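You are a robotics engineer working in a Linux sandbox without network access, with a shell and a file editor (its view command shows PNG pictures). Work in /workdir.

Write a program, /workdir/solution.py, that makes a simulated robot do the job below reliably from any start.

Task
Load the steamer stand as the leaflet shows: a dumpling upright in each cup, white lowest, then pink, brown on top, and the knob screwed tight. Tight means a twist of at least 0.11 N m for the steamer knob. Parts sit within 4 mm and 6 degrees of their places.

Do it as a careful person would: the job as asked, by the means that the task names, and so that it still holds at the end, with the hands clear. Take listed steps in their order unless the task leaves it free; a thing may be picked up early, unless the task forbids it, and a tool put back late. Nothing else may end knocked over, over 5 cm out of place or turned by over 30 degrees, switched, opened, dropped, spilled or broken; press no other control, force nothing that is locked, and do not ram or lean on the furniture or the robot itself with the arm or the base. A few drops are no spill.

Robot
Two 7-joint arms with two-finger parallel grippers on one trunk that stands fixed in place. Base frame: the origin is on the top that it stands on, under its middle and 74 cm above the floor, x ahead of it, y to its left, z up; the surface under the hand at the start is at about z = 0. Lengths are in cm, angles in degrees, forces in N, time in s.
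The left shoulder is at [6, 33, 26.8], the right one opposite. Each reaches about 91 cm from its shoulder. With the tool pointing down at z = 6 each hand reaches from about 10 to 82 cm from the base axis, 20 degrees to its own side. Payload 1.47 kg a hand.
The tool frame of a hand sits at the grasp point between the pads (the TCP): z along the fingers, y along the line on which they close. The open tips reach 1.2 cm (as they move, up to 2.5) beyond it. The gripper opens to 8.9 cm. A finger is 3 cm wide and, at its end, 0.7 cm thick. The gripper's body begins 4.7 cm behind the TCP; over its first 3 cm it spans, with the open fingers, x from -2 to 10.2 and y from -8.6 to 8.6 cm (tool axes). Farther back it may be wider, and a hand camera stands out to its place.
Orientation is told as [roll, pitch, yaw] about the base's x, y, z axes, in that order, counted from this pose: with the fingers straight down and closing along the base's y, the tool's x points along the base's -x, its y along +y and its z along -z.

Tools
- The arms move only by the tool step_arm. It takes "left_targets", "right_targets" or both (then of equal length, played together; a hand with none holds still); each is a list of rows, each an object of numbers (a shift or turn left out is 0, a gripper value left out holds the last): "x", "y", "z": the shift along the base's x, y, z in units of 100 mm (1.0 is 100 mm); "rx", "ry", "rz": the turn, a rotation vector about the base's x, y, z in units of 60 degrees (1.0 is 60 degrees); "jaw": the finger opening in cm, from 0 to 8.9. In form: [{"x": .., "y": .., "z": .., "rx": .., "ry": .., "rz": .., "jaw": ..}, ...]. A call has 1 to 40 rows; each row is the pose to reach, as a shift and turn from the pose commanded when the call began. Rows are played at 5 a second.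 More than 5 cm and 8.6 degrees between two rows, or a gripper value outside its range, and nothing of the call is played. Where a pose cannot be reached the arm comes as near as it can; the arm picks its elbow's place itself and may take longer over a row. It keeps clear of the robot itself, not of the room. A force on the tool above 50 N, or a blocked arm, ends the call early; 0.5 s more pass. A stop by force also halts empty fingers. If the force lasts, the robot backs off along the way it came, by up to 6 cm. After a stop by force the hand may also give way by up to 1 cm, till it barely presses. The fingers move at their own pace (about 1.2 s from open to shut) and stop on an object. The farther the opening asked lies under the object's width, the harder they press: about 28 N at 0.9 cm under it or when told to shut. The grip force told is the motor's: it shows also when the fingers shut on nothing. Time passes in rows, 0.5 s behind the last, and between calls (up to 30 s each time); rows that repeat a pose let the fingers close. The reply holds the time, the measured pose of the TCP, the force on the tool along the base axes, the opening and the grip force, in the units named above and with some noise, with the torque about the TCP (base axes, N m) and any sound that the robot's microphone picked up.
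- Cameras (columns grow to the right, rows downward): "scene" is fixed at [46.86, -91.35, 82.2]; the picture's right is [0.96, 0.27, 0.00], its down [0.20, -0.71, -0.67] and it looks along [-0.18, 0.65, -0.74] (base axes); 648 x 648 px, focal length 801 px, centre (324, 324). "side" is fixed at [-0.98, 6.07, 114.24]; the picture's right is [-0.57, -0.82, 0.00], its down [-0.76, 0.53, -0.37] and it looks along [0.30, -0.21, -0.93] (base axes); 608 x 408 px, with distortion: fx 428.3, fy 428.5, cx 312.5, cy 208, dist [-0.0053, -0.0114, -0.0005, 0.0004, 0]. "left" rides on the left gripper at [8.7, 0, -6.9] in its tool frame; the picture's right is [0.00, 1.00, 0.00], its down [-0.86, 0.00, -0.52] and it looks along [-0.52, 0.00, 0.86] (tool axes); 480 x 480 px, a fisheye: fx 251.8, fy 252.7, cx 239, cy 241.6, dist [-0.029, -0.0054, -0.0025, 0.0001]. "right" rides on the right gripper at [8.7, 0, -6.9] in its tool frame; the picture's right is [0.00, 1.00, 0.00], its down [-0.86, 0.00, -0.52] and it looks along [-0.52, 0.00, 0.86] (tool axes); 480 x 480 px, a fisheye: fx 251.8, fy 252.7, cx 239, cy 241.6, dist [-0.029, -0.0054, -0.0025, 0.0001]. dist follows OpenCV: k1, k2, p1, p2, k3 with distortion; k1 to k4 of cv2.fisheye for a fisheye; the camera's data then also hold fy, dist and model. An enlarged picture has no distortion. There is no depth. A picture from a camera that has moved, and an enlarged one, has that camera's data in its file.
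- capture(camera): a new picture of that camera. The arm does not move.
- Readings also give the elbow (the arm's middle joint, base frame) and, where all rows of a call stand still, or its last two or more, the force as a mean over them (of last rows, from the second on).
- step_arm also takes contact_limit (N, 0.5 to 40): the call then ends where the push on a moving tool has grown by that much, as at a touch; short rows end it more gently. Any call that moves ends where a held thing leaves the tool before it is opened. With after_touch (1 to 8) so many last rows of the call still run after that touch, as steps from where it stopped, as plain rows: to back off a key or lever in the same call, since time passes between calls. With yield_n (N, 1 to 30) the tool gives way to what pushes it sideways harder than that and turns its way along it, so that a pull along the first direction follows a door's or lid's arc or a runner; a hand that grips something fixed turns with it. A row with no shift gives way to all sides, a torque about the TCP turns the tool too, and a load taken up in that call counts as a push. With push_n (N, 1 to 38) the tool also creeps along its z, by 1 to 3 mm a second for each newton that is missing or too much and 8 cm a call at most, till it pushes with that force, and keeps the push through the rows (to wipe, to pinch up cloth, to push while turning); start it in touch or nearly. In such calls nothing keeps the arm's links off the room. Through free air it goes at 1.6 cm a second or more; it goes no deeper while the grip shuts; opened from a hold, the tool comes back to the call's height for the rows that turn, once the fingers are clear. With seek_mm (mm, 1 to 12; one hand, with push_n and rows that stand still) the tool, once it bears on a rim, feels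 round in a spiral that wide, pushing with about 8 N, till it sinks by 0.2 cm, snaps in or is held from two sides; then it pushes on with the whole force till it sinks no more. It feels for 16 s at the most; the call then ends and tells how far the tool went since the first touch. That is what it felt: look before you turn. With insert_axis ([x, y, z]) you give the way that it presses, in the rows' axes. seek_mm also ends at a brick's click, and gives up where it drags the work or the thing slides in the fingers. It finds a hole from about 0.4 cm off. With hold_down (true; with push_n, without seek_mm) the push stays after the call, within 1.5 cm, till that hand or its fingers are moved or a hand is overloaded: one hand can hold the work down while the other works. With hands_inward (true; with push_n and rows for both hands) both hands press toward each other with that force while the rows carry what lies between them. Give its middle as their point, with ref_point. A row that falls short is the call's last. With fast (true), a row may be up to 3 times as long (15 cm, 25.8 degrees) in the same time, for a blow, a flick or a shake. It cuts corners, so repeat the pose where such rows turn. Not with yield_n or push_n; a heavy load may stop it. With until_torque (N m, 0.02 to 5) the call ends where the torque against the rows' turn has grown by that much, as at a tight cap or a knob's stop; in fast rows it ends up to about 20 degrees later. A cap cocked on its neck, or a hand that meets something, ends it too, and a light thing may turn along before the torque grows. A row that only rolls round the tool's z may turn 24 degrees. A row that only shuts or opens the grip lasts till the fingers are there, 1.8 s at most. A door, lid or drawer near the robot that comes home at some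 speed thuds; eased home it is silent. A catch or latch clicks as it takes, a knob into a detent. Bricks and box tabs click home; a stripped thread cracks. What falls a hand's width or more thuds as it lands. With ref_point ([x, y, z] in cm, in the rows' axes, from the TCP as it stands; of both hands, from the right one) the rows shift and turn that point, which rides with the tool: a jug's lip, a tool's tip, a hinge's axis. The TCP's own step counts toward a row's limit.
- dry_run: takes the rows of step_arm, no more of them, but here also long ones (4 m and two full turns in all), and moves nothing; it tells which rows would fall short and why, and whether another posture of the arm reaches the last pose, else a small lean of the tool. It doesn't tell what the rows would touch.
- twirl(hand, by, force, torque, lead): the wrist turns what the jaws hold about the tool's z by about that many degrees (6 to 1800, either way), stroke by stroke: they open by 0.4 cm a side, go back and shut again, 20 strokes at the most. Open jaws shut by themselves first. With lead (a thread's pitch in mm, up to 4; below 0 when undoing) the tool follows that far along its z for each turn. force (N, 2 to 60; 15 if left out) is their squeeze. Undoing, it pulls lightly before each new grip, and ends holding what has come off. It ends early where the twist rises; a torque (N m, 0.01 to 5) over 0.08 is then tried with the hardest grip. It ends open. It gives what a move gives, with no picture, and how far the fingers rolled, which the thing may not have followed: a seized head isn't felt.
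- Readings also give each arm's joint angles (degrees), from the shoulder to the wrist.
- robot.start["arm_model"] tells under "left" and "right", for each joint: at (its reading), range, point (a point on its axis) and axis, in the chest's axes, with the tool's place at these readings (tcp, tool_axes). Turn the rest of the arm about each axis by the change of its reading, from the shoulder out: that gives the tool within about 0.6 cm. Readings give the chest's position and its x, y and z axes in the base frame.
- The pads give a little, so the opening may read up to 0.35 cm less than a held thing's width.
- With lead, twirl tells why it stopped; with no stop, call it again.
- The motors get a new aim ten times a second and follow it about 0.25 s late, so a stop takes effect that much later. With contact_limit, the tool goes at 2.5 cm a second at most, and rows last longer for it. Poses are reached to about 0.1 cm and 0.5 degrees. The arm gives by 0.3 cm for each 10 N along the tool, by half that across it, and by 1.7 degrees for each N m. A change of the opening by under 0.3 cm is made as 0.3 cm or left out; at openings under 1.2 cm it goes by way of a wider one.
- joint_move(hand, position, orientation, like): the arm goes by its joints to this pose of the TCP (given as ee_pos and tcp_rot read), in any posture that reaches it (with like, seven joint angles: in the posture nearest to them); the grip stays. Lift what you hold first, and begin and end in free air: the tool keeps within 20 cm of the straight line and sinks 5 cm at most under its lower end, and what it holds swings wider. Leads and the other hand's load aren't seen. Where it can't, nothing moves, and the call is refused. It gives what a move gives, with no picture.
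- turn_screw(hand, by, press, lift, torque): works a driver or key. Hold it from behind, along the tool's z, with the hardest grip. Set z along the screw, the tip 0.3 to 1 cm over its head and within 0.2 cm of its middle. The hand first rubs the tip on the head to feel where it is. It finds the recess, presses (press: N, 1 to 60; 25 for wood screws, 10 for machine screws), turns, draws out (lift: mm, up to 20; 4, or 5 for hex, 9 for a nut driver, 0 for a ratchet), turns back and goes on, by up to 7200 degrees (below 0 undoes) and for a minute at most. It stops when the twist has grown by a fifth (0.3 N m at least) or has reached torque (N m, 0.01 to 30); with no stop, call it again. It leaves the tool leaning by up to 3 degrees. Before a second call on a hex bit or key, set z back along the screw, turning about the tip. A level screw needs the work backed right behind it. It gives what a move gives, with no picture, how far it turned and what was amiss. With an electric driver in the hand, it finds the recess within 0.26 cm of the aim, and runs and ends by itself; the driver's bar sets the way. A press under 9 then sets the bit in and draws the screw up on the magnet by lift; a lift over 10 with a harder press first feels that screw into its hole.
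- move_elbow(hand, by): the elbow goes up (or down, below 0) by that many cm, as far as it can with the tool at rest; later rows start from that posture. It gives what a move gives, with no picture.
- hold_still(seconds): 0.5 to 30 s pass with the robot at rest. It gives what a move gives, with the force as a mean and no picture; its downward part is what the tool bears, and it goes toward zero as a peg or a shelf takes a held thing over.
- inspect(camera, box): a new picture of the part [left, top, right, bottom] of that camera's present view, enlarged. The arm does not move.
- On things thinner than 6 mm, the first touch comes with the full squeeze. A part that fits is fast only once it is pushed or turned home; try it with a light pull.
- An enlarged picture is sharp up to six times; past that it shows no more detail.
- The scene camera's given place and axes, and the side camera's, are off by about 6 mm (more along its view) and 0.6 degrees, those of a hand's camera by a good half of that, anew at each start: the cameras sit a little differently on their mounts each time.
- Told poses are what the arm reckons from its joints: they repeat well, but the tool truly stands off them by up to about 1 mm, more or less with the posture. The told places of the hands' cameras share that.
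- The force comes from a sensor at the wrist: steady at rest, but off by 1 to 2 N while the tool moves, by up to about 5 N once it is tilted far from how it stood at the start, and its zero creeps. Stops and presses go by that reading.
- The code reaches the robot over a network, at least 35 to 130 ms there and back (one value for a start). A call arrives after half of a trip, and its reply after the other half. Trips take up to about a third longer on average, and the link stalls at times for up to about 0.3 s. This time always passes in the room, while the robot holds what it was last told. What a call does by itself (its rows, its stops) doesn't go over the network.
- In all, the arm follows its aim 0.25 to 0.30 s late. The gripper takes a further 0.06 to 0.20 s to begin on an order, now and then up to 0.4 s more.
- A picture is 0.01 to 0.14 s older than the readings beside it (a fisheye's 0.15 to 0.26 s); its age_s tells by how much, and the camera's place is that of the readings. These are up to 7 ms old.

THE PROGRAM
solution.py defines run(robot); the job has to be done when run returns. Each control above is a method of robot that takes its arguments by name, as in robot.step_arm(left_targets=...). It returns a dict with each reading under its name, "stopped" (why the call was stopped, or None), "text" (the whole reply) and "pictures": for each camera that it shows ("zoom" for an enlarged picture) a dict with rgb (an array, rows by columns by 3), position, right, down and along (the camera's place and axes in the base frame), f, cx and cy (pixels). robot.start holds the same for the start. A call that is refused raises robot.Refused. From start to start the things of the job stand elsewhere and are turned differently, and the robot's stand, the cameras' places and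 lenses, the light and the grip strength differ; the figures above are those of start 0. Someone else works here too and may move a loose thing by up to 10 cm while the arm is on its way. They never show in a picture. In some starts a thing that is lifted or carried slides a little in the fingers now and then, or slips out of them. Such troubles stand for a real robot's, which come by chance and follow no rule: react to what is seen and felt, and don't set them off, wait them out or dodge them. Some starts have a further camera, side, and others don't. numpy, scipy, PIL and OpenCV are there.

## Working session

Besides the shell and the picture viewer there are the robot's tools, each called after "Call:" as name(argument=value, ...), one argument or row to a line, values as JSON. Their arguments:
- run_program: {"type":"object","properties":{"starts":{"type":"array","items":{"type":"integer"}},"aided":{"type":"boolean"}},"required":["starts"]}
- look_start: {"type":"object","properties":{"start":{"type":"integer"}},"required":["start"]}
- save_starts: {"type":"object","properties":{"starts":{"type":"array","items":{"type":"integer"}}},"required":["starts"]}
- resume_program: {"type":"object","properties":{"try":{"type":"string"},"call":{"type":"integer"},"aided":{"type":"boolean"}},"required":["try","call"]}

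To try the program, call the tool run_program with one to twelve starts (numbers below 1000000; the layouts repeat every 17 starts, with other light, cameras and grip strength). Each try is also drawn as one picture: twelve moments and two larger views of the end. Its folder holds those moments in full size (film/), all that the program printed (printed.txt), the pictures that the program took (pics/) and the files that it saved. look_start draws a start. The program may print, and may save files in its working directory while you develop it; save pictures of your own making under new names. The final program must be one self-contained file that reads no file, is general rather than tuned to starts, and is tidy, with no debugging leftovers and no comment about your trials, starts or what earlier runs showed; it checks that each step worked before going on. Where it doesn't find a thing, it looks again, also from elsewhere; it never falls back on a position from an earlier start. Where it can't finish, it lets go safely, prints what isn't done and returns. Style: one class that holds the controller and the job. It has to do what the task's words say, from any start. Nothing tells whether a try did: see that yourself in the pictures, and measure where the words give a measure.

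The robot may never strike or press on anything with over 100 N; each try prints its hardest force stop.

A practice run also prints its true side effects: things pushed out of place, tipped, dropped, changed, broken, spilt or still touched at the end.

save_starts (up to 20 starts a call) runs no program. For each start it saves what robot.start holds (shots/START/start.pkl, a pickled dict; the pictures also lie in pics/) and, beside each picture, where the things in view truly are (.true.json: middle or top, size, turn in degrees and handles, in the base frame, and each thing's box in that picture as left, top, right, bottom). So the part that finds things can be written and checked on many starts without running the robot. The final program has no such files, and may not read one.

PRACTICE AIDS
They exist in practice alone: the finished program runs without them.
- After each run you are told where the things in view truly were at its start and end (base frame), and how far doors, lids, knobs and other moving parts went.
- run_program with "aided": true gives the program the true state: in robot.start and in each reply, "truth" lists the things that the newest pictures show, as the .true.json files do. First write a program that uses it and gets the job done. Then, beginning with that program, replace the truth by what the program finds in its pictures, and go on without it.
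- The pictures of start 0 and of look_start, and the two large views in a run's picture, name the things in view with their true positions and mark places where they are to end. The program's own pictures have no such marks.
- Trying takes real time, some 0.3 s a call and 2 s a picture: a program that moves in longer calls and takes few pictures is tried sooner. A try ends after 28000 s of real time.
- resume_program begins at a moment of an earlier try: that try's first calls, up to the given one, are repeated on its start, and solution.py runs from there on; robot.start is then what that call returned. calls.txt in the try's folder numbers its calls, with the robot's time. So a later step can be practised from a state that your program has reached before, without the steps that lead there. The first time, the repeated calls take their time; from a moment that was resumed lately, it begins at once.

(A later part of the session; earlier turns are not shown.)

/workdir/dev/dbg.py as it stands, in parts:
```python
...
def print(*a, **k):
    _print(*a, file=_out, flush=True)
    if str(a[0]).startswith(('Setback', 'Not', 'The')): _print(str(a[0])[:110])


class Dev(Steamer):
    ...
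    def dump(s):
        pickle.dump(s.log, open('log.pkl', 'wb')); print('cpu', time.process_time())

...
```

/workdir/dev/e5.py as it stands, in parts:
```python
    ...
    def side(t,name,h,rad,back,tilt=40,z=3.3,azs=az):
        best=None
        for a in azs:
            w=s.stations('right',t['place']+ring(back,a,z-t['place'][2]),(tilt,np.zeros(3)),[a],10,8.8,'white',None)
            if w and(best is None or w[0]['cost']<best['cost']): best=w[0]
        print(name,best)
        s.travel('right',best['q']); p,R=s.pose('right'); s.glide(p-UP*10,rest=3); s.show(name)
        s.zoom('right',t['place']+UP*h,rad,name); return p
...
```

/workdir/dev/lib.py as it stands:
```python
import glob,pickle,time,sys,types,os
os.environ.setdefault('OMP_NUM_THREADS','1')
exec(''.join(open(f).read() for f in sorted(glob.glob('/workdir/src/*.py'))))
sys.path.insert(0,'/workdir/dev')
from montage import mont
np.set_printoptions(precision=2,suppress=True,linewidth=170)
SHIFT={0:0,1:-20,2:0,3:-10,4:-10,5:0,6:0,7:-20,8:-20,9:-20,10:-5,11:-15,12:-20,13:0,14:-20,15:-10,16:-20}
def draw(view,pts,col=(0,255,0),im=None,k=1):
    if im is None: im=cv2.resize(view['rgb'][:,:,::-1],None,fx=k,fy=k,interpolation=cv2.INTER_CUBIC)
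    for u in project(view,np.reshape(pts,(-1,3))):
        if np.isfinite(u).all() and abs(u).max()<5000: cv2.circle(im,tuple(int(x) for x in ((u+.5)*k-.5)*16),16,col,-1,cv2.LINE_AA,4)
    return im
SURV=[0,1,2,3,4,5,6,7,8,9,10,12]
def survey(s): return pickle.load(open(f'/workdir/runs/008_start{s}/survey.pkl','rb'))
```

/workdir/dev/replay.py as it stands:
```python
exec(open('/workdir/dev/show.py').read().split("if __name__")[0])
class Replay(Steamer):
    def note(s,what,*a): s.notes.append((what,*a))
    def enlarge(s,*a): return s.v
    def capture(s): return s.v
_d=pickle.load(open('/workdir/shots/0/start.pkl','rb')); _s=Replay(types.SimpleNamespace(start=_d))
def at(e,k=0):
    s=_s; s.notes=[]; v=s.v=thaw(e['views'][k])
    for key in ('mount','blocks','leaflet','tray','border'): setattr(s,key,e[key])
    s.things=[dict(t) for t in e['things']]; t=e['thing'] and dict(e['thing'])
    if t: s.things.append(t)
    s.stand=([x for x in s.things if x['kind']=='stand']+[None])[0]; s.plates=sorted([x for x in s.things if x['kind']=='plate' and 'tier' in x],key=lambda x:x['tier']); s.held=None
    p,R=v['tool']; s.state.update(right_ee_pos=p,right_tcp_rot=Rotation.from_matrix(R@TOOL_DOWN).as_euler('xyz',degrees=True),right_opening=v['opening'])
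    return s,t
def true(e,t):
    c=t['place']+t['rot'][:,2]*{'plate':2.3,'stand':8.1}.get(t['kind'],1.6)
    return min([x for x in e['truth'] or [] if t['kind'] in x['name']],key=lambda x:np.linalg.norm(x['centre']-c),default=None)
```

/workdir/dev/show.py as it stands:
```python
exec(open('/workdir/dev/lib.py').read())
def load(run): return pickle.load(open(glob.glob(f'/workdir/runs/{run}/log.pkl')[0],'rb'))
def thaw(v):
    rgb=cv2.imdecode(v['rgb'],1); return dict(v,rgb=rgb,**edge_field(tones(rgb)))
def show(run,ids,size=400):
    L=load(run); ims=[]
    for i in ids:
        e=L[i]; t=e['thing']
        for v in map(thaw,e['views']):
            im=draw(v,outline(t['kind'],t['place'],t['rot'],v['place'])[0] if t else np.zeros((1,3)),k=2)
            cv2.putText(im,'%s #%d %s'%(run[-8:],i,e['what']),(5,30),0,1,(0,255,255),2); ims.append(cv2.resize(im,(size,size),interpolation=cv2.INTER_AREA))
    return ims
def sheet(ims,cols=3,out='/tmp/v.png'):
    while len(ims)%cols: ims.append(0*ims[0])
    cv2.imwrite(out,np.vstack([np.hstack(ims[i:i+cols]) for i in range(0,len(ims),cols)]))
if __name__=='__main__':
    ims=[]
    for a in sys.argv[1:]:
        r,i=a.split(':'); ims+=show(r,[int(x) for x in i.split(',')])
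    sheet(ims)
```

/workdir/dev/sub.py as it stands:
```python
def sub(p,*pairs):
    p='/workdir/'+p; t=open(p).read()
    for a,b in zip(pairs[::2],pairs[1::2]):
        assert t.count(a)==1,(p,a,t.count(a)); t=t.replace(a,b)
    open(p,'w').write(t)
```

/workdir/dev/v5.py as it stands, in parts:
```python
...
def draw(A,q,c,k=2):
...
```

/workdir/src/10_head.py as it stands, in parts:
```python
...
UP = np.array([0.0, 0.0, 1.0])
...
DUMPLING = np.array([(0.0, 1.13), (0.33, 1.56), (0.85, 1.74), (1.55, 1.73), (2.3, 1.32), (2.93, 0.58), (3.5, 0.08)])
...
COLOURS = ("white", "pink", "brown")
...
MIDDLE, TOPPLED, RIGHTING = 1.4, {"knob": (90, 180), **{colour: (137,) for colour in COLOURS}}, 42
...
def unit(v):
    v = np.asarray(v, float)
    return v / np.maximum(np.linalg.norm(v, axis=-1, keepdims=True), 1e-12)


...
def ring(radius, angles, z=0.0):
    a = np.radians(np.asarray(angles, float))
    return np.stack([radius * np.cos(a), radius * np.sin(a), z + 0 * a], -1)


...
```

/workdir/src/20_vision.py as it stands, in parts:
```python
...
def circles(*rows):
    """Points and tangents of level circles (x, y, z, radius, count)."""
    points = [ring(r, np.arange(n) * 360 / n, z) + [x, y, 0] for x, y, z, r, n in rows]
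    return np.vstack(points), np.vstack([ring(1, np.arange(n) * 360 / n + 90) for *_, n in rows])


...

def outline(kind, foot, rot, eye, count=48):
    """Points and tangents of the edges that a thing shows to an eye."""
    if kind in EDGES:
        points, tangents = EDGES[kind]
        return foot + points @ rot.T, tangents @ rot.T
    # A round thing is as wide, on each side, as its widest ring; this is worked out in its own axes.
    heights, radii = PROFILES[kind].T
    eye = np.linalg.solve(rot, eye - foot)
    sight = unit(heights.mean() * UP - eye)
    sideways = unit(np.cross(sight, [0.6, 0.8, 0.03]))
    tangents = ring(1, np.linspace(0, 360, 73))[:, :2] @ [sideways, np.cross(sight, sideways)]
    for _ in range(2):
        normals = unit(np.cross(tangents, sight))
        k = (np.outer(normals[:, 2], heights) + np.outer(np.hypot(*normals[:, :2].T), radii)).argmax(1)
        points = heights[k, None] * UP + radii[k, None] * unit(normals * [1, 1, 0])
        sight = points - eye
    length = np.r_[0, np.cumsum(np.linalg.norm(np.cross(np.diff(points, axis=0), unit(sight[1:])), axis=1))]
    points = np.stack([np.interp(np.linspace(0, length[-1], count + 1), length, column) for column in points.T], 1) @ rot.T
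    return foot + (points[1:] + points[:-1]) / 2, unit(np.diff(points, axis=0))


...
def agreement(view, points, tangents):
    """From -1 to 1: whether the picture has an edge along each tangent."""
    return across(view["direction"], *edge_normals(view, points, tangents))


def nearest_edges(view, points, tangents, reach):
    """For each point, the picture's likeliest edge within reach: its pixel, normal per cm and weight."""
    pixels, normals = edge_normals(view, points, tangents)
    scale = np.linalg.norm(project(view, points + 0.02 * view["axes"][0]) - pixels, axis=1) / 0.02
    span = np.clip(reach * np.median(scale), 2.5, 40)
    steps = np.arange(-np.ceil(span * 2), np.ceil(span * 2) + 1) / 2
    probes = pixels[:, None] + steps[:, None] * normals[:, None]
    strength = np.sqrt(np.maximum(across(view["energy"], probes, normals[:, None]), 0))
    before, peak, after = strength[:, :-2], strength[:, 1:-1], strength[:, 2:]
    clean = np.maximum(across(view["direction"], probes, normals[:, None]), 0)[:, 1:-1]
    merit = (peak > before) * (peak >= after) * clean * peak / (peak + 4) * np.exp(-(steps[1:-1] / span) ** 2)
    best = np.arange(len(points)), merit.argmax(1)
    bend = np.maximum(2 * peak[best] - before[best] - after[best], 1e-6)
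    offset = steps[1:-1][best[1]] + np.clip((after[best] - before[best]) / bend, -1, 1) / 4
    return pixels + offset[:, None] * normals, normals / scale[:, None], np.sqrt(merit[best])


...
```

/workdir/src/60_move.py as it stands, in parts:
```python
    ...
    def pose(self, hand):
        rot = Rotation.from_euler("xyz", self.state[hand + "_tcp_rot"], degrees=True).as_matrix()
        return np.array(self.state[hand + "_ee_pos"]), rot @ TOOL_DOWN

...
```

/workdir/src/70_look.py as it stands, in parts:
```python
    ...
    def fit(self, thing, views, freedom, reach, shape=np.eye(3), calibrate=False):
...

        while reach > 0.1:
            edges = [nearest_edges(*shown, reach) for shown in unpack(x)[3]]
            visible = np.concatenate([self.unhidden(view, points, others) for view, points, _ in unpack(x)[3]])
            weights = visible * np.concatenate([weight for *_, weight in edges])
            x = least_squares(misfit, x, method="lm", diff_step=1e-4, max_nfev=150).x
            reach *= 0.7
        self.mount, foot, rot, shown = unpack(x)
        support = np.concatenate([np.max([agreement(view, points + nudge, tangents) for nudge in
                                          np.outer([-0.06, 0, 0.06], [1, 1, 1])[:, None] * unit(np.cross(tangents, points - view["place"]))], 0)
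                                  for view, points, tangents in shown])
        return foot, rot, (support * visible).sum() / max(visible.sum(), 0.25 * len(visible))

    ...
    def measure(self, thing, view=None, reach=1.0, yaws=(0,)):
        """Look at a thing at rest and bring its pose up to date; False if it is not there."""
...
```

Call:
run_program(
  starts=[0,2,3],
  aided=true,
)

```text
start 0: the program ran to its end; ended at 189 s after 140 calls; force stops 0; side effects: none; picture: runs/036_start0/film.png
truly, at the start (base frame, cm): steamer stand middle [13.7, -10.9, 8.1], turned 18.0 degrees; steamer plate middle [18.6, 13.0, 2.3], turned -64.0 degrees; white dumpling middle [12.8, -22.5, 1.6], turned 114.0 degrees; white dumpling middle [55.4, -48.2, 1.6], turned 118.0 degrees; white dumpling middle [30.7, -56.9, 1.6], turned -24.0 degrees; white dumpling middle [37.8, -35.9, 2.0], turned -145.0 degrees; steamer plate middle [47.7, 16.5, 2.3], turned -70.0 degrees; pink dumpling middle [49.7, -17.5, 1.6], turned 71.0 degrees; pink dumpling middle [27.0, -29.3, 1.6], turned -90.0 degrees; pink dumpling middle [43.8, -22.8, 1.6], turned 77.0 degrees; pink dumpling middle [37.4, -21.6, 1.6], turned -112.0 degrees; steamer plate middle [45.5, -2.2, 2.3], turned -50.0 degrees; brown dumpling middle [29.0, -40.1, 2.0], turned -43.0 degrees; brown dumpling middle [47.2, -44.2, 2.0], turned -29.0 degrees; brown dumpling middle [33.9, -46.2, 2.0], turned -96.0 degrees; brown dumpling middle [19.7, -48.8, 1.6], turned -107.0 degrees
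truly, at the end (base frame, cm): steamer stand middle [13.7, -10.9, 8.1], turned 18.0 degrees; steamer plate middle [18.6, 13.0, 2.3], turned -64.0 degrees; white dumpling middle [12.8, -22.5, 1.6], turned 114.0 degrees; white dumpling middle [55.4, -48.2, 1.6], turned 118.0 degrees; white dumpling middle [30.7, -56.9, 1.6], turned -24.0 degrees; white dumpling middle [33.4, -13.0, 1.6], turned -79.0 degrees; steamer plate middle [47.7, 16.5, 2.3], turned -70.0 degrees; pink dumpling middle [49.7, -17.5, 1.6], turned 71.0 degrees; pink dumpling middle [27.0, -29.3, 1.6], turned -90.0 degrees; pink dumpling middle [43.8, -22.8, 1.6], turned 77.0 degrees; pink dumpling middle [37.4, -21.6, 1.6], turned -112.0 degrees; steamer plate middle [45.5, -2.2, 2.3], turned -50.0 degrees; brown dumpling middle [28.4, 1.7, 1.6], turned 118.0 degrees; brown dumpling middle [47.2, -44.2, 2.0], turned -29.0 degrees; brown dumpling middle [34.4, 9.4, 1.6], turned -35.0 degrees; brown dumpling middle [19.7, -48.8, 1.6], turned -107.0 degrees

start 2: the program ran to its end; ended at 230 s after 162 calls; force stops 0; side effects: none; picture: runs/036_start2/film.png
truly, at the start (base frame, cm): steamer stand middle [19.5, -10.3, 8.1], turned -56.0 degrees; steamer plate middle [20.3, 11.7, 2.3], turned 172.0 degrees; white dumpling middle [47.3, -15.8, 1.6], turned -60.0 degrees; white dumpling middle [27.6, -37.1, 2.0], turned 50.0 degrees; white dumpling middle [38.1, -26.5, 1.6], turned -162.0 degrees; white dumpling middle [43.5, -48.1, 2.0], turned 128.0 degrees; steamer plate middle [46.2, 16.7, 2.3], turned -81.0 degrees; pink dumpling middle [46.0, -25.5, 1.6], turned -49.0 degrees; pink dumpling middle [33.1, -50.4, 2.0], turned 63.0 degrees; pink dumpling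 middle [15.5, -24.6, 1.6], turned -152.0 degrees; pink dumpling middle [34.9, -34.1, 2.0], turned 103.0 degrees; steamer plate middle [41.6, -1.7, 2.3], turned -17.0 degrees; brown dumpling middle [28.5, -24.1, 1.6], turned -161.0 degrees; brown dumpling middle [56.7, -56.2, 1.6], turned 116.0 degrees; brown dumpling middle [15.9, -50.4, 1.6], turned -128.0 degrees; brown dumpling middle [40.3, -55.0, 1.6], turned 25.0 degrees
truly, at the end (base frame, cm): steamer stand middle [19.5, -10.3, 8.1], turned -56.0 degrees; steamer plate middle [20.3, 11.7, 2.3], turned 172.0 degrees; white dumpling middle [47.3, -15.8, 1.6], turned -60.0 degrees; white dumpling middle [31.6, -20.6, 1.6], turned -46.0 degrees; white dumpling middle [38.1, -26.5, 1.6], turned -162.0 degrees; white dumpling middle [33.0, 18.5, 1.6], turned -96.0 degrees; steamer plate middle [46.2, 16.7, 2.3], turned -81.0 degrees; pink dumpling middle [46.0, -25.5, 1.6], turned -49.0 degrees; pink dumpling middle [33.1, -28.0, 1.6], turned -52.0 degrees; pink dumpling middle [15.5, -24.6, 1.6], turned -152.0 degrees; pink dumpling middle [36.0, 9.4, 1.6], turned -176.0 degrees; steamer plate middle [41.6, -1.7, 2.3], turned -17.0 degrees; brown dumpling middle [28.5, -24.1, 1.6], turned -161.0 degrees; brown dumpling middle [56.7, -56.2, 1.6], turned 116.0 degrees; brown dumpling middle [15.9, -50.4, 1.6], turned -128.0 degrees; brown dumpling middle [40.3, -55.0, 1.6], turned 25.0 degrees

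start 3: the program ran to its end; ended at 256 s after 183 calls; force stops 0; side effects: none; picture: runs/036_start3/film.png
truly, at the start (base frame, cm): steamer stand middle [17.6, -17.1, 8.1], turned -37.0 degrees; steamer plate middle [21.3, 7.2, 2.3], turned 93.0 degrees; white dumpling middle [25.7, -31.4, 1.6], turned 140.0 degrees; white dumpling middle [46.3, -29.9, 1.6], turned -114.0 degrees; white dumpling middle [32.7, -59.0, 2.0], turned -65.0 degrees; white dumpling middle [15.5, -33.3, 1.6], turned 136.0 degrees; steamer plate middle [45.8, 6.9, 2.3], turned -99.0 degrees; pink dumpling middle [57.1, -56.7, 1.6], turned -52.0 degrees; pink dumpling middle [16.3, -42.7, 1.6], turned 58.0 degrees; pink dumpling middle [36.9, -65.4, 1.6], turned -114.0 degrees; pink dumpling middle [32.2, -35.4, 1.6], turned 41.0 degrees; steamer plate middle [42.8, -13.1, 2.3], turned -55.0 degrees; brown dumpling middle [13.5, -50.4, 1.6], turned 64.0 degrees; brown dumpling middle [41.1, -58.1, 2.0], turned 38.0 degrees; brown dumpling middle [39.7, -31.2, 1.6], turned 25.0 degrees; brown dumpling middle [17.9, -60.8, 1.6], turned 160.0 degrees
truly, at the end (base frame, cm): steamer stand middle [17.6, -17.1, 8.1], turned -37.0 degrees; steamer plate middle [21.3, 7.2, 2.3], turned 93.0 degrees; white dumpling middle [25.7, -31.4, 1.6], turned 140.0 degrees; white dumpling middle [46.3, -29.9, 1.6], turned -114.0 degrees; white dumpling middle [35.1, -24.2, 1.6], turned -5.0 degrees; white dumpling middle [15.5, -33.3, 1.6], turned 136.0 degrees; steamer plate middle [45.8, 6.9, 2.3], turned -99.0 degrees; pink dumpling middle [57.1, -56.7, 1.6], turned -52.0 degrees; pink dumpling middle [16.3, -42.7, 1.6], turned 58.0 degrees; pink dumpling middle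 [36.9, -65.4, 1.6], turned -114.0 degrees; pink dumpling middle [32.2, -35.4, 1.6], turned 41.0 degrees; steamer plate middle [42.8, -13.1, 2.3], turned -55.0 degrees; brown dumpling middle [13.5, -50.4, 1.6], turned 64.0 degrees; brown dumpling middle [33.0, -0.9, 1.6], turned -160.0 degrees; brown dumpling middle [39.7, -31.2, 1.6], turned 25.0 degrees; brown dumpling middle [17.9, -60.8, 1.6], turned 160.0 degrees
```

```bash
cd /workdir && for s in 0 2 3; do echo == $s; grep -E "RESULT|RESCU|oops|   tilt|lying|map|Setback" runs/036_start$s/log.txt | cut -c1-200; done
```

```text
== 0
  14.9 c11 map      #0 17 counter -59.699999999999555 leaflet [ 55.  -35.8] st(13,-11) pl(45,-2) pl(47,16) pl(18,13) kn(44,-17) pi(37,-22) pi(44,-23) br(34,-46) pi(50,-17) br(47,-44) br(29,-40) br(20,
  36.3 c26 map      #1 17 counter -59.899999999999544 leaflet [ 55.2 -35.6] st(14,-11) pl(46,-2) pl(48,16) pl(19,13) br(34,-46) br(29,-40) kn(44,-17) br(47,-44) pi(38,-22) pi(50,-18) pi(44,-23) pi(27,
  45.4 c31 lying    tilt 135 head -129 sup 0.80 est-true [-0.26  0.04 -0.29] tilt 135/0
  47.3 c33 lying    tilt 141 head 6 sup 0.81 est-true [ 0.16  0.47 -0.21] tilt 141/0
   tilt 38.213674442872765
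RESULT white 38 est-true [-0.03  0.03  0.  ] tilt 0/0
oops the next part is not in sight
   tilt 54.21770756447892
 105.8 c74 lying    tilt 136 head 66 sup 0.87 est-true [ 0.14  0.25 -0.14] tilt 136/0
RESULT brown 54 est-true [ 0.03 -0.02  0.  ] tilt 0/0
oops the next part is not in sight
oops the next part is not in sight
oops no spot
 147.2 c106 lying    tilt 139 head 175 sup 0.88 est-true [-0.03  0.33 -0.28] tilt 139/0
 151.6 c110 lying    tilt 180 head 120 sup 0.97 tilt 180
 153.6 c112 lying    tilt 180 head -120 sup 0.93 tilt 180
   tilt 60.483550597017434
RESULT knob 60 tilt 0
 189.2 c140 map      #23 17 counter -59.899999999999544 leaflet [ 55.2 -35.6] st(14,-11) pl(46,-2) pl(47,16) pl(19,13) br(47,-44) br(20,-49) pi(50,-18) pi(44,-23) pi(38,-22) wh(56,-48) kn(42,-17) pi(2
== 2
  14.9 c11 map      #0 17 counter -59.699999999999555 leaflet [ 54.8 -35.8] st(20,-10) pl(21,11) pl(46,16) pl(42,-2) wh(44,-48) pi(34,-51) wh(28,-37) kn(56,-45) br(41,-55) br(57,-56) pi(35,-34) br(17,
  36.6 c26 map      #1 17 counter -59.99999999999955 leaflet [ 55.2 -35.6] st(20,-10) pl(42,-2) pl(46,17) pl(21,11) pi(33,-51) wh(44,-48) kn(56,-45) wh(28,-37) br(16,-51) pi(35,-34) pi(46,-26) pi(16,-
   tilt 38.19315583018355
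  71.7 c48 lying    tilt 140 head 58 sup 0.73 est-true [ 0.11  0.24 -0.16] tilt 140/0
RESULT white 38 est-true [-0.02  0.04  0.  ] tilt 0/0
   tilt 45.900899139338684
 102.0 c69 lying    tilt 137 head -114 sup 0.79 est-true [-0.14 -0.28 -0.2 ] tilt 137/0
RESULT pink 46 est-true [-0.03 -0.    0.  ] tilt 0/0
oops the next part is not in sight
oops no spot
oops no spot
oops the next part is not in sight
 189.6 c132 lying    tilt 180 head -160 sup 0.75 tilt 180
   tilt 59.78308853804205
RESULT knob 60 tilt 0
 229.9 c162 map      #28 17 counter -59.99999999999955 leaflet [ 55.2 -35.6] st(20,-10) pl(42,-2) pl(20,11) pl(46,17) kn(43,-14) pi(36,9) pi(46,-26) pi(33,-28) br(16,-51) wh(38,-27) pi(16,-25) br(40,-
== 3
  15.8 c12 map      #0 17 counter -69.3999999999997 leaflet [ 55.  -45.8] st(17,-17) pl(45,7) pl(21,7) pl(42,-13) br(41,-58) wh(33,-59) pi(37,-65) pi(57,-56) br(18,-61) kn(50,-36) br(14,-50) pi(32,-35
  38.2 c27 map      #1 17 counter -69.7999999999997 leaflet [ 55.2 -46.2] st(17,-17) pl(43,-13) pl(46,7) pl(21,7) br(41,-58) wh(33,-59) pi(37,-65) br(18,-61) pi(32,-35) pi(57,-57) kn(51,-36) pi(16,-43
  47.6 c32 lying    tilt 140 head -26 sup 0.82 est-true [ 0.33  0.22 -0.23] tilt 140/0
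   tilt 37.97382502149778
  73.1 c50 lying    tilt 139 head -83 sup 0.70 est-true [ 0.05 -0.21 -0.15] tilt 139/0
RESULT white 38 est-true [ 0.06 -0.02  0.  ] tilt 0/0
oops the next part is not in sight
  82.9 c59 lying    tilt 137 head -158 sup 0.80 est-true [-0.16  0.26 -0.13] tilt 137/0
   tilt 53.82534246210327
 109.5 c77 lying    tilt 143 head 154 sup 0.83 est-true [-0.19  0.46  0.19] tilt 143/137
RESULT brown 54 est-true [-0.19  0.46  0.19] tilt 143/137
oops the next part is not in sight
oops the next part is not in sight
 123.3 c89 lying    tilt 137 head -15 sup 0.71 est-true [0.23 0.28 0.1 ] tilt 137/137
 134.4 c96 lying    tilt 139 head -82 sup 0.84 est-true [ 0.06 -0.01  0.11] tilt 139/137
 144.4 c103 lying    tilt 137 head -78 sup 0.90 est-true [ 0.05 -0.09  0.09] tilt 137/137
 146.2 c105 lying    tilt 137 head -84 sup 0.64 est-true [ 0.02 -0.19  0.06] tilt 137/137
 174.2 c123 lying    tilt 141 head 73 sup 0.80 est-true [ 0.25  0.13 -0.18] tilt 141/0
 182.7 c129 lying    tilt 139 head 172 sup 0.80 est-true [ 0.01  0.31 -0.26] tilt 139/0
oops no spot
   tilt 59.748312810538714
 241.5 c172 lying    tilt 92 head 86 sup 0.77 tilt 92
 241.5 c172 lying    tilt 180 head 100 sup 0.78 tilt 180
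RESULT knob 60 tilt 0
 256.2 c183 map      #30 17 counter -69.7999999999997 leaflet [ 55.2 -46.2] st(17,-17) pl(21,7) pl(43,-13) pl(46,7) pi(32,-36) br(33,-1) pi(37,-65) br(18,-61) br(14,-51) pi(57,-57) pi(16,-43) br(40,-3
```

```bash
cd /workdir && sed -n 1,200p runs/036_start3/log.txt | cut -c1-170 | tail -62
```

```text
  38.2 c27 room      leaflet 2.260602276561486 [ 55.4 -46.2   0. ] w 8.88 g 0.0 F [0.6, -0.8, -0.2] T [0.11, 0.07, 0.01]
  38.2 c27 room      leaflet 2.3684929013033043 [ 55.2 -46.2   0. ] w 8.88 g 0.0 F [0.6, -0.8, -0.2] T [0.11, 0.07, 0.01]
  38.2 c27 room      counter 2.0478409396063255 [ 11.6 -70.2   0. ] w 8.88 g 0.0 F [0.6, -0.8, -0.2] T [0.11, 0.07, 0.01]
  38.2 c27 map      #1 17 counter -69.7999999999997 leaflet [ 55.2 -46.2] st(17,-17) pl(43,-13) pl(46,7) pl(21,7) br(41,-58) wh(33,-59) pi(37,-65) br(18,-61) pi(32,-35) p
  47.6 c32 measure  #2 white [ 32.76 -59.05   0.4 ] sup 0.80 est-true [ 0.06 -0.05  0.  ] tilt 0/0
  47.6 c32 lying    tilt 140 head -26 sup 0.82 est-true [ 0.33  0.22 -0.23] tilt 140/0
  49.4 c34 measure  #3 white [ 32.76 -59.13   0.4 ] sup 0.68 est-true [ 0.06 -0.13  0.  ] tilt 0/0
  54.7 c37 gripped  white w 2.92 g 8.1 F [0.2, -0.8, 0.4] T [0.11, 0.04, 0.0]
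  58.2 c40 held     #4 white [ 32.87 -59.08   7.45] sup 0.75 est-true [ 0.17 -0.08  0.05] tilt 0/1
   tilt 37.97382502149778
  62.4 c44 held     #5 white [ 35.39 -24.41   7.75] sup 0.60 est-true [0.12 0.13 0.01] tilt 38/38
  73.1 c50 measure  #6 white [ 35.16 -24.22   0.  ] sup 0.70 est-true [ 0.06 -0.02  0.  ] tilt 0/0
  73.1 c50 lying    tilt 139 head -83 sup 0.70 est-true [ 0.05 -0.21 -0.15] tilt 139/0
RESULT white 38 est-true [ 0.06 -0.02  0.  ] tilt 0/0
oops the next part is not in sight
  82.9 c59 measure  #7 brown [ 41.18 -58.15   0.4 ] sup 0.77 est-true [ 0.08 -0.05  0.  ] tilt 0/0
  82.9 c59 lying    tilt 137 head -158 sup 0.80 est-true [-0.16  0.26 -0.13] tilt 137/0
  84.8 c61 measure  #8 brown [ 41.2  -58.16   0.4 ] sup 0.79 est-true [ 0.1  -0.06  0.  ] tilt 0/0
  90.1 c64 gripped  brown w 2.88 g 8.7 F [-0.4, -0.2, 0.2] T [0.03, -0.05, 0.03]
  93.8 c67 held     #9 brown [ 41.26 -58.13   7.48] sup 0.87 est-true [ 0.06 -0.    0.08] tilt 1/0
   tilt 53.82534246210327
  99.1 c71 held     #10 brown [ 41.8  -35.87   8.03] sup 0.89 est-true [ 0.11  0.03 -0.15] tilt 55/55
 109.5 c77 measure  #11 brown [ 42.41 -38.83   0.  ] sup 0.70 est-true [0.11 0.27 0.2 ] tilt 0/137
 109.5 c77 lying    tilt 143 head 154 sup 0.83 est-true [-0.19  0.46  0.19] tilt 143/137
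RESULT brown 54 est-true [-0.19  0.46  0.19] tilt 143/137
oops the next part is not in sight
oops the next part is not in sight
 123.3 c89 measure  #12 brown [ 43.12 -39.22   0.03] sup 0.50 est-true [ 0.82 -0.12  0.23] tilt 0/137
 123.3 c89 lying    tilt 137 head -15 sup 0.71 est-true [0.23 0.28 0.1 ] tilt 137/137
 134.4 c96 measure  #13 brown [ 42.18 -38.81   0.05] sup 0.69 est-true [-0.12  0.29  0.25] tilt 0/137
 134.4 c96 lying    tilt 139 head -82 sup 0.84 est-true [ 0.06 -0.01  0.11] tilt 139/137
 144.4 c103 measure  #14 brown [ 42.06 -37.96   0.02] sup 0.53 est-true [-0.24  1.14  0.22] tilt 0/137
 144.4 c103 lying    tilt 137 head -78 sup 0.90 est-true [ 0.05 -0.09  0.09] tilt 137/137
 146.2 c105 measure  #15 brown [ 42.6  -38.74   0.03] sup 0.33 est-true [0.3  0.36 0.23] tilt 0/137
 146.2 c105 lying    tilt 137 head -84 sup 0.64 est-true [ 0.02 -0.19  0.06] tilt 137/137
 151.6 c108 gripped  brown w 2.92 g 8.2 F [-0.1, -0.7, 0.4] T [0.07, 0.0, 0.0]
 155.1 c111 held     #16 brown [ 42.08 -38.25   9.45] sup 0.59 est-true [-0.11 -0.23 -0.02] tilt 137/138
 163.8 c117 held     #17 brown [32.64 -1.67  7.43] sup 0.83 est-true [0.26 0.01 0.09] tilt 32/33
 174.2 c123 measure  #18 brown [32.58 -2.1   0.  ] sup 0.83 est-true [ 0.18 -0.1   0.  ] tilt 0/0
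 174.2 c123 lying    tilt 141 head 73 sup 0.80 est-true [ 0.25  0.13 -0.18] tilt 141/0
 182.7 c129 measure  #19 brown [32.36 -2.06  0.  ] sup 0.81 est-true [-0.04 -0.06  0.  ] tilt 0/0
 182.7 c129 lying    tilt 139 head 172 sup 0.80 est-true [ 0.01  0.31 -0.26] tilt 139/0
 184.7 c131 measure  #20 brown [32.38 -2.09  0.  ] sup 0.79 est-true [-0.02 -0.09  0.  ] tilt 0/0
 190.1 c134 gripped  brown w 2.84 g 9.4 F [0.4, -0.7, -0.2] T [0.08, 0.09, -0.03]
 193.6 c137 held     #21 brown [32.38 -2.18  7.06] sup 0.92 est-true [ 0.01 -0.05  0.06] tilt 2/0
oops no spot
 197.7 c142 held     #22 brown [33.03 -1.06  7.13] sup 0.90 est-true [-0.05 -0.14  0.03] tilt 1/2
 208.3 c148 measure  #23 brown [32.97 -0.9   0.  ] sup 0.83 est-true [-0.03 -0.    0.  ] tilt 0/0
 213.2 c152 measure  #24 knob [ 50.47 -36.28   0.  ] sup 0.88 tilt 0
 215.9 c154 measure  #25 knob [ 50.49 -36.32   0.  ] sup 0.82 tilt 0
 220.8 c157 gripped  knob w 2.96 g 25.7 F [0.3, -0.6, 0.1] T [0.09, 0.03, 0.01]
 224.3 c160 held     #26 knob [ 50.54 -36.28   7.01] sup 0.93 tilt 2
   tilt 59.748312810538714
 230.8 c166 held     #27 knob [ 47.96 -35.82   7.99] sup 0.98 tilt 59
 237.1 c168   STOP step_arm stopped in row 13 (right hand): the force on the tool changed by as much as was asked; the comm [47.91, -38.65, 2.68] w 2.92 g 25.7
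 241.5 c172 measure  #28 knob [ 49.22 -36.27   0.  ] sup 0.81 tilt 0
 241.5 c172 lying    tilt 92 head 86 sup 0.77 tilt 92
 241.5 c172 lying    tilt 180 head 100 sup 0.78 tilt 180
RESULT knob 60 tilt 0
 256.2 c183 map      #30 17 counter -69.7999999999997 leaflet [ 55.2 -46.2] st(17,-17) pl(21,7) pl(43,-13) pl(46,7) pi(32,-36) br(33,-1) pi(37,-65) br(18,-61) br(14,-51) 
SAVED state.pkl t 256.2 call 183
cpu 14.122928307
```

```bash
cd /workdir && cat > dev/e17.py <<'EOF'
exec(open('/workdir/dev/show.py').read().split("if __name__")[0])
ims=[]
for a in sys.argv[1:]:
    r,i=a.split(':'); L=load(r)
    for k in map(int,i.split(',')):
        e=L[k]; t=e['thing']; v=thaw(e['views'][0])
        im=draw(v,outline(t['kind'],t['place'],t['rot'],v['place'])[0],k=2)
        for l,sup in e.get('lying',[]): draw(v,outline(l['kind'],l['place'],l['rot'],v['place'])[0],(0,0,255),im,k=2)
        cv2.putText(im,'%s #%d %.2f %s'%(r[-7:],k,e['support'],' '.join('%.2f'%x[1] for x in e.get('lying',[]))),(5,30),0,1,(0,255,255),2); ims.append(cv2.resize(im,(400,400),interpolation=cv2.INTER_AREA))
sheet(ims,4)
EOF
python dev/e17.py 036_start3:2,6,7,11,12,13,14,15,16,18,28,24
```

```text
(no output)
```

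View /tmp/v.png

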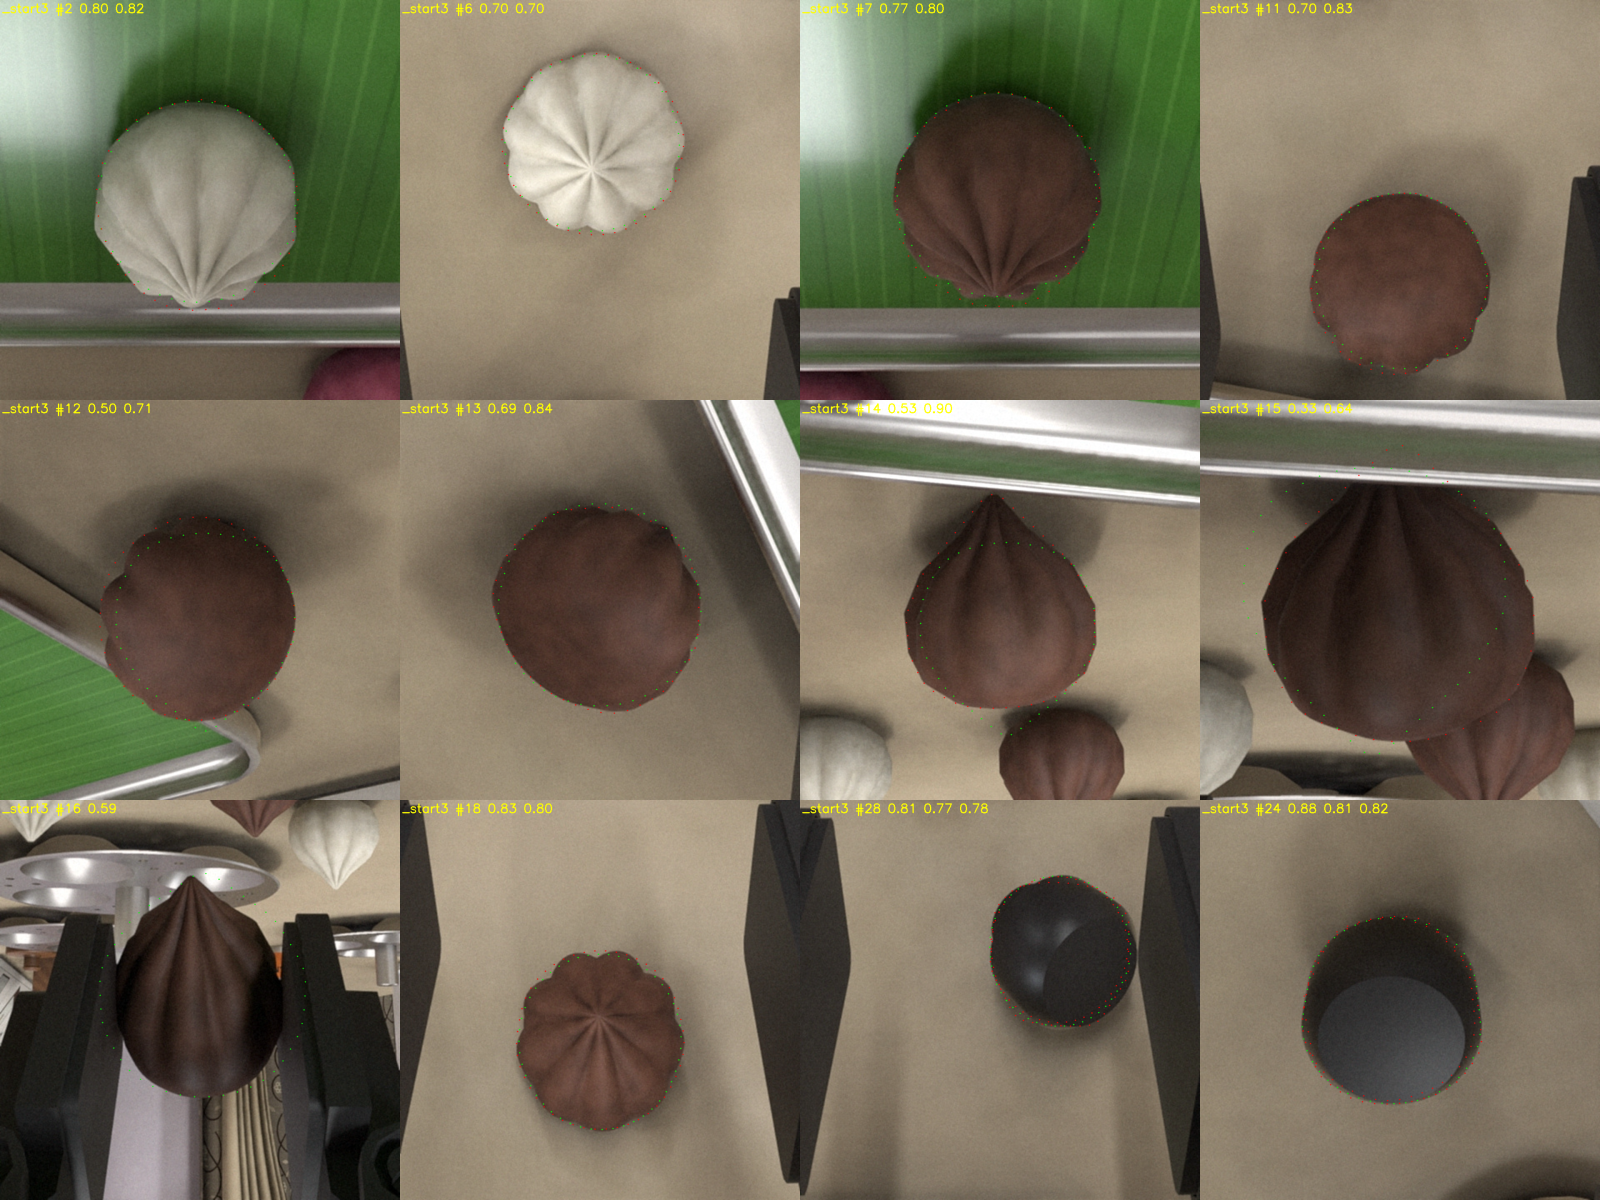

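```bash
cd /workdir && python - <<'EOF'
exec(open('/workdir/dev/sub.py').read())
sub('src/20_vision.py','''

def outline(''','''# Lines on a small thing that tell which way up it is, as points, tangents and the normals of their surface.
PLEATS = [np.vstack([ring(r, np.arange(0, 360, 15), z) for r, z in rows]) for rows in (
    [(np.interp(h, *DUMPLING.T), h) for h in (2.3, 2.55, 2.8, 3.05, 3.3)], [(-0.74, 0.67)] * 5, [(0.67, 0.74)] * 5)]
MARKS = {"knob": (*circles((0, 0, 2.6, 1.2, 40), (0, 0, 0, 0.9, 24), (0, 0, 0, 0.33, 16)), np.repeat([UP, -UP], 40, 0)),
         **{colour: PLEATS for colour in COLOURS}}


def outline(''',
'''def nearest_edges(''','''def near_agreement(view, points, tangents):
    """The same, where an edge may lie a little to one side."""
    aside = 0.06 * unit(np.cross(tangents, points - view["place"]))
    return agreement(view, points + np.array([-aside, 0 * aside, aside]), tangents).max(0)


def marked(view, kind, foot, rot):
    """How well a view shows the marks that a small thing has in this pose."""
    points, tangents, normals = (rows @ rot.T for rows in MARKS[kind])
    facing = (normals * unit(view["place"] - foot - points)).sum(1) > 0.15
    found = (near_agreement if kind == "knob" else agreement)(view, foot + points, tangents)
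    return (found * facing).sum() / max(facing.sum(), 0.4 * len(facing))


def nearest_edges(''')
sub('src/70_look.py','''        support = np.concatenate([np.max([agreement(view, points + nudge, tangents) for nudge in
                                          np.outer([-0.06, 0, 0.06], [1, 1, 1])[:, None] * unit(np.cross(tangents, points - view["place"]))], 0)
                                  for view, points, tangents in shown])
''','''        support = np.concatenate([near_agreement(*seen) for seen in shown])
''')
EOF
cat > dev/e18.py <<'EOF'
exec(open('/workdir/dev/replay.py').read())
rows=[]
for f in sorted(glob.glob('/workdir/runs/03[0-9]_*/log.pkl'))[int(sys.argv[1])::2]:
    L=pickle.load(open(f,'rb'))
    for k,e in enumerate(L):
        if e['what']!='measure' or e['thing']['kind'] not in TOPPLED: continue
        tr=true(e,e['thing']); tilt=tr['tilt'] if tr else -1
        if tilt<20 and e['thing']['kind']!='knob' and '036' not in f and k%4: continue
        if e['thing']['kind']=='knob' and e['thing']['place'][2]>5: continue
        s,t=at(e); s.measure(t,s.v,0.8)
        N=[(n[1],n[-1]) for n in s.notes]
        rows.append((f.split('/')[-2],k,t['kind'],tilt,e['thing']['place'][2],[(sup,marked(s.v,t['kind'],x['place'],x['rot'])) for x,sup in N]))
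pickle.dump(rows,open('/tmp/r%s.pkl'%sys.argv[1],'wb'))
EOF
time (python dev/e18.py 0 & python dev/e18.py 1; wait); python - <<'EOF'
import pickle,numpy as np
np.set_printoptions(precision=2,suppress=True,linewidth=170)
R=pickle.load(open('/tmp/r0.pkl','rb'))+pickle.load(open('/tmp/r1.pkl','rb'))
for kind in ('white','pink','brown'):
    for incup in (0,1):
        A=np.array([np.ravel(r[5]) for r in R if r[2]==kind and 0<=r[3]<20 and (r[4]>1)==incup])
        if len(A): print(kind,incup,len(A),'upright marks pct',np.percentile(A[:,1],[0,5,50]),'lying marks',np.percentile(A[:,3],[50,95,100]),'dsup',np.percentile(A[:,2]-A[:,0],[50,95,100]),'dtot',np.percentile(A[:,2]-A[:,0]+.5*(A[:,3]-A[:,1]),[50,95,100]))
for r in R:
    if r[3]>=20 or r[2]=='knob' and ('036' in r[0] or r[1]%3==0): print(r[:4],np.ravel(r[5]))
EOF
```

```text
white 0 39 upright marks pct [0.1  0.15 0.34] lying marks [0.   0.02 0.08] dsup [-0.1   0.64  0.7 ] dtot [-0.31  0.5   0.6 ]
white 1 7 upright marks pct [0.24 0.25 0.3 ] lying marks [0. 0. 0.] dsup [-0.01  0.01  0.01] dtot [-0.17 -0.12 -0.11]
pink 0 21 upright marks pct [0.14 0.17 0.34] lying marks [0. 0. 0.] dsup [-0.1   0.63  0.7 ] dtot [-0.29  0.51  0.57]
pink 1 8 upright marks pct [0.33 0.33 0.37] lying marks [0. 0. 0.] dsup [0.01 0.11 0.14] dtot [-0.18 -0.07 -0.04]
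brown 0 23 upright marks pct [0.18 0.24 0.36] lying marks [0.   0.   0.06] dsup [-0.07  0.81  0.81] dtot [-0.25  0.63  0.66]
brown 1 5 upright marks pct [0.35 0.35 0.4 ] lying marks [0.   0.06 0.07] dsup [-0.02  0.06  0.07] dtot [-0.18 -0.12 -0.1 ]
('033_start24', 156, 'knob', -1) [0.98 0.9  0.93 0.58 0.97 0.32]
('036_start2', 22, 'knob', -1) [0.78 0.8  0.77 0.19 0.24 0.29]
('036_start2', 23, 'knob', -1) [0.85 0.71 0.75 0.2  0.61 0.29]
('036_start2', 26, 'knob', -1) [0.78 0.29 0.78 0.   0.86 0.13]
('033_start18', 141, 'knob', -1) [0.97 0.9  0.9  0.6  0.96 0.29]
('033_start18', 180, 'knob', -1) [0.96 0.93 0.87 0.52 0.92 0.33]
('033_start18', 198, 'knob', -1) [0.96 0.98 0.87 0.55 0.9  0.43]
('033_start18', 216, 'knob', -1) [0.95 0.93 0.79 0.25 0.9  0.34]
('033_start18', 234, 'knob', -1) [0.97 0.94 0.87 0.56 0.96 0.28]
('033_start18', 252, 'knob', -1) [0.97 0.95 0.89 0.54 0.96 0.33]
('033_start18', 270, 'knob', -1) [0.97 0.93 0.85 0.36 0.96 0.31]
('033_start18', 288, 'knob', -1) [0.96 0.94 0.88 0.58 0.95 0.33]
('033_start22', 101, 'pink', 137) [0.62 0.04 0.98 0.43]
('033_start22', 102, 'pink', 137) [0.55 0.06 0.95 0.33]
('033_start22', 109, 'pink', 115) [ 0.68 -0.08  0.83  0.24]
('033_start22', 110, 'pink', 115) [0.75 0.06 0.82 0.  ]
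('033_start22', 111, 'pink', 115) [0.69 0.09 0.7  0.  ]
('033_start25', 3, 'knob', -1) [0.84 0.94 0.83 0.38 0.58 0.37]
('033_start25', 141, 'knob', -1) [0.95 0.88 0.87 0.46 0.94 0.33]
('033_start27', 150, 'knob', -1) [0.95 0.99 0.86 0.53 0.8  0.41]
('036_start0', 17, 'knob', -1) [0.98 0.95 0.84 0.3  0.33 0.32]
('036_start0', 18, 'knob', -1) [0.97 0.94 0.79 0.33 0.64 0.33]
('036_start0', 21, 'knob', -1) [0.95 0.4  0.62 0.   0.71 0.21]
('036_start3', 11, 'brown', 137) [ 0.69 -0.02  0.75  0.  ]
('036_start3', 12, 'brown', 137) [0.   0.01 0.67 0.  ]
('036_start3', 13, 'brown', 137) [ 0.   -0.01  0.79  0.  ]
('036_start3', 14, 'brown', 137) [0.   0.11 0.55 0.  ]
('036_start3', 15, 'brown', 137) [ 0.   -0.02  0.46  0.03]
('036_start3', 24, 'knob', -1) [0.86 0.87 0.84 0.33 0.31 0.27]
('036_start3', 25, 'knob', -1) [0.76 0.76 0.71 0.26 0.57 0.25]
('036_start3', 28, 'knob', -1) [0.89 0.28 0.94 0.46 0.82 0.24]
real	0m30.811s
user	0m43.897s
sys	0m0.589s
```

```bash
cd /workdir && python - <<'EOF'
exec(open('/workdir/dev/sub.py').read())
sub('dev/replay.py',"    if t: s.things.append(t)","    if t: s.things=[x for x in s.things if x['kind']!=t['kind'] or np.linalg.norm(x['place']-t['place'])>2.5]+[t]")
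EOF
python dev/e17.py 036_start2:26,25,22 036_start0:21,20,17 033_start22:101,102,109,110,111 036_start3:27
```

```text
(no output)
```

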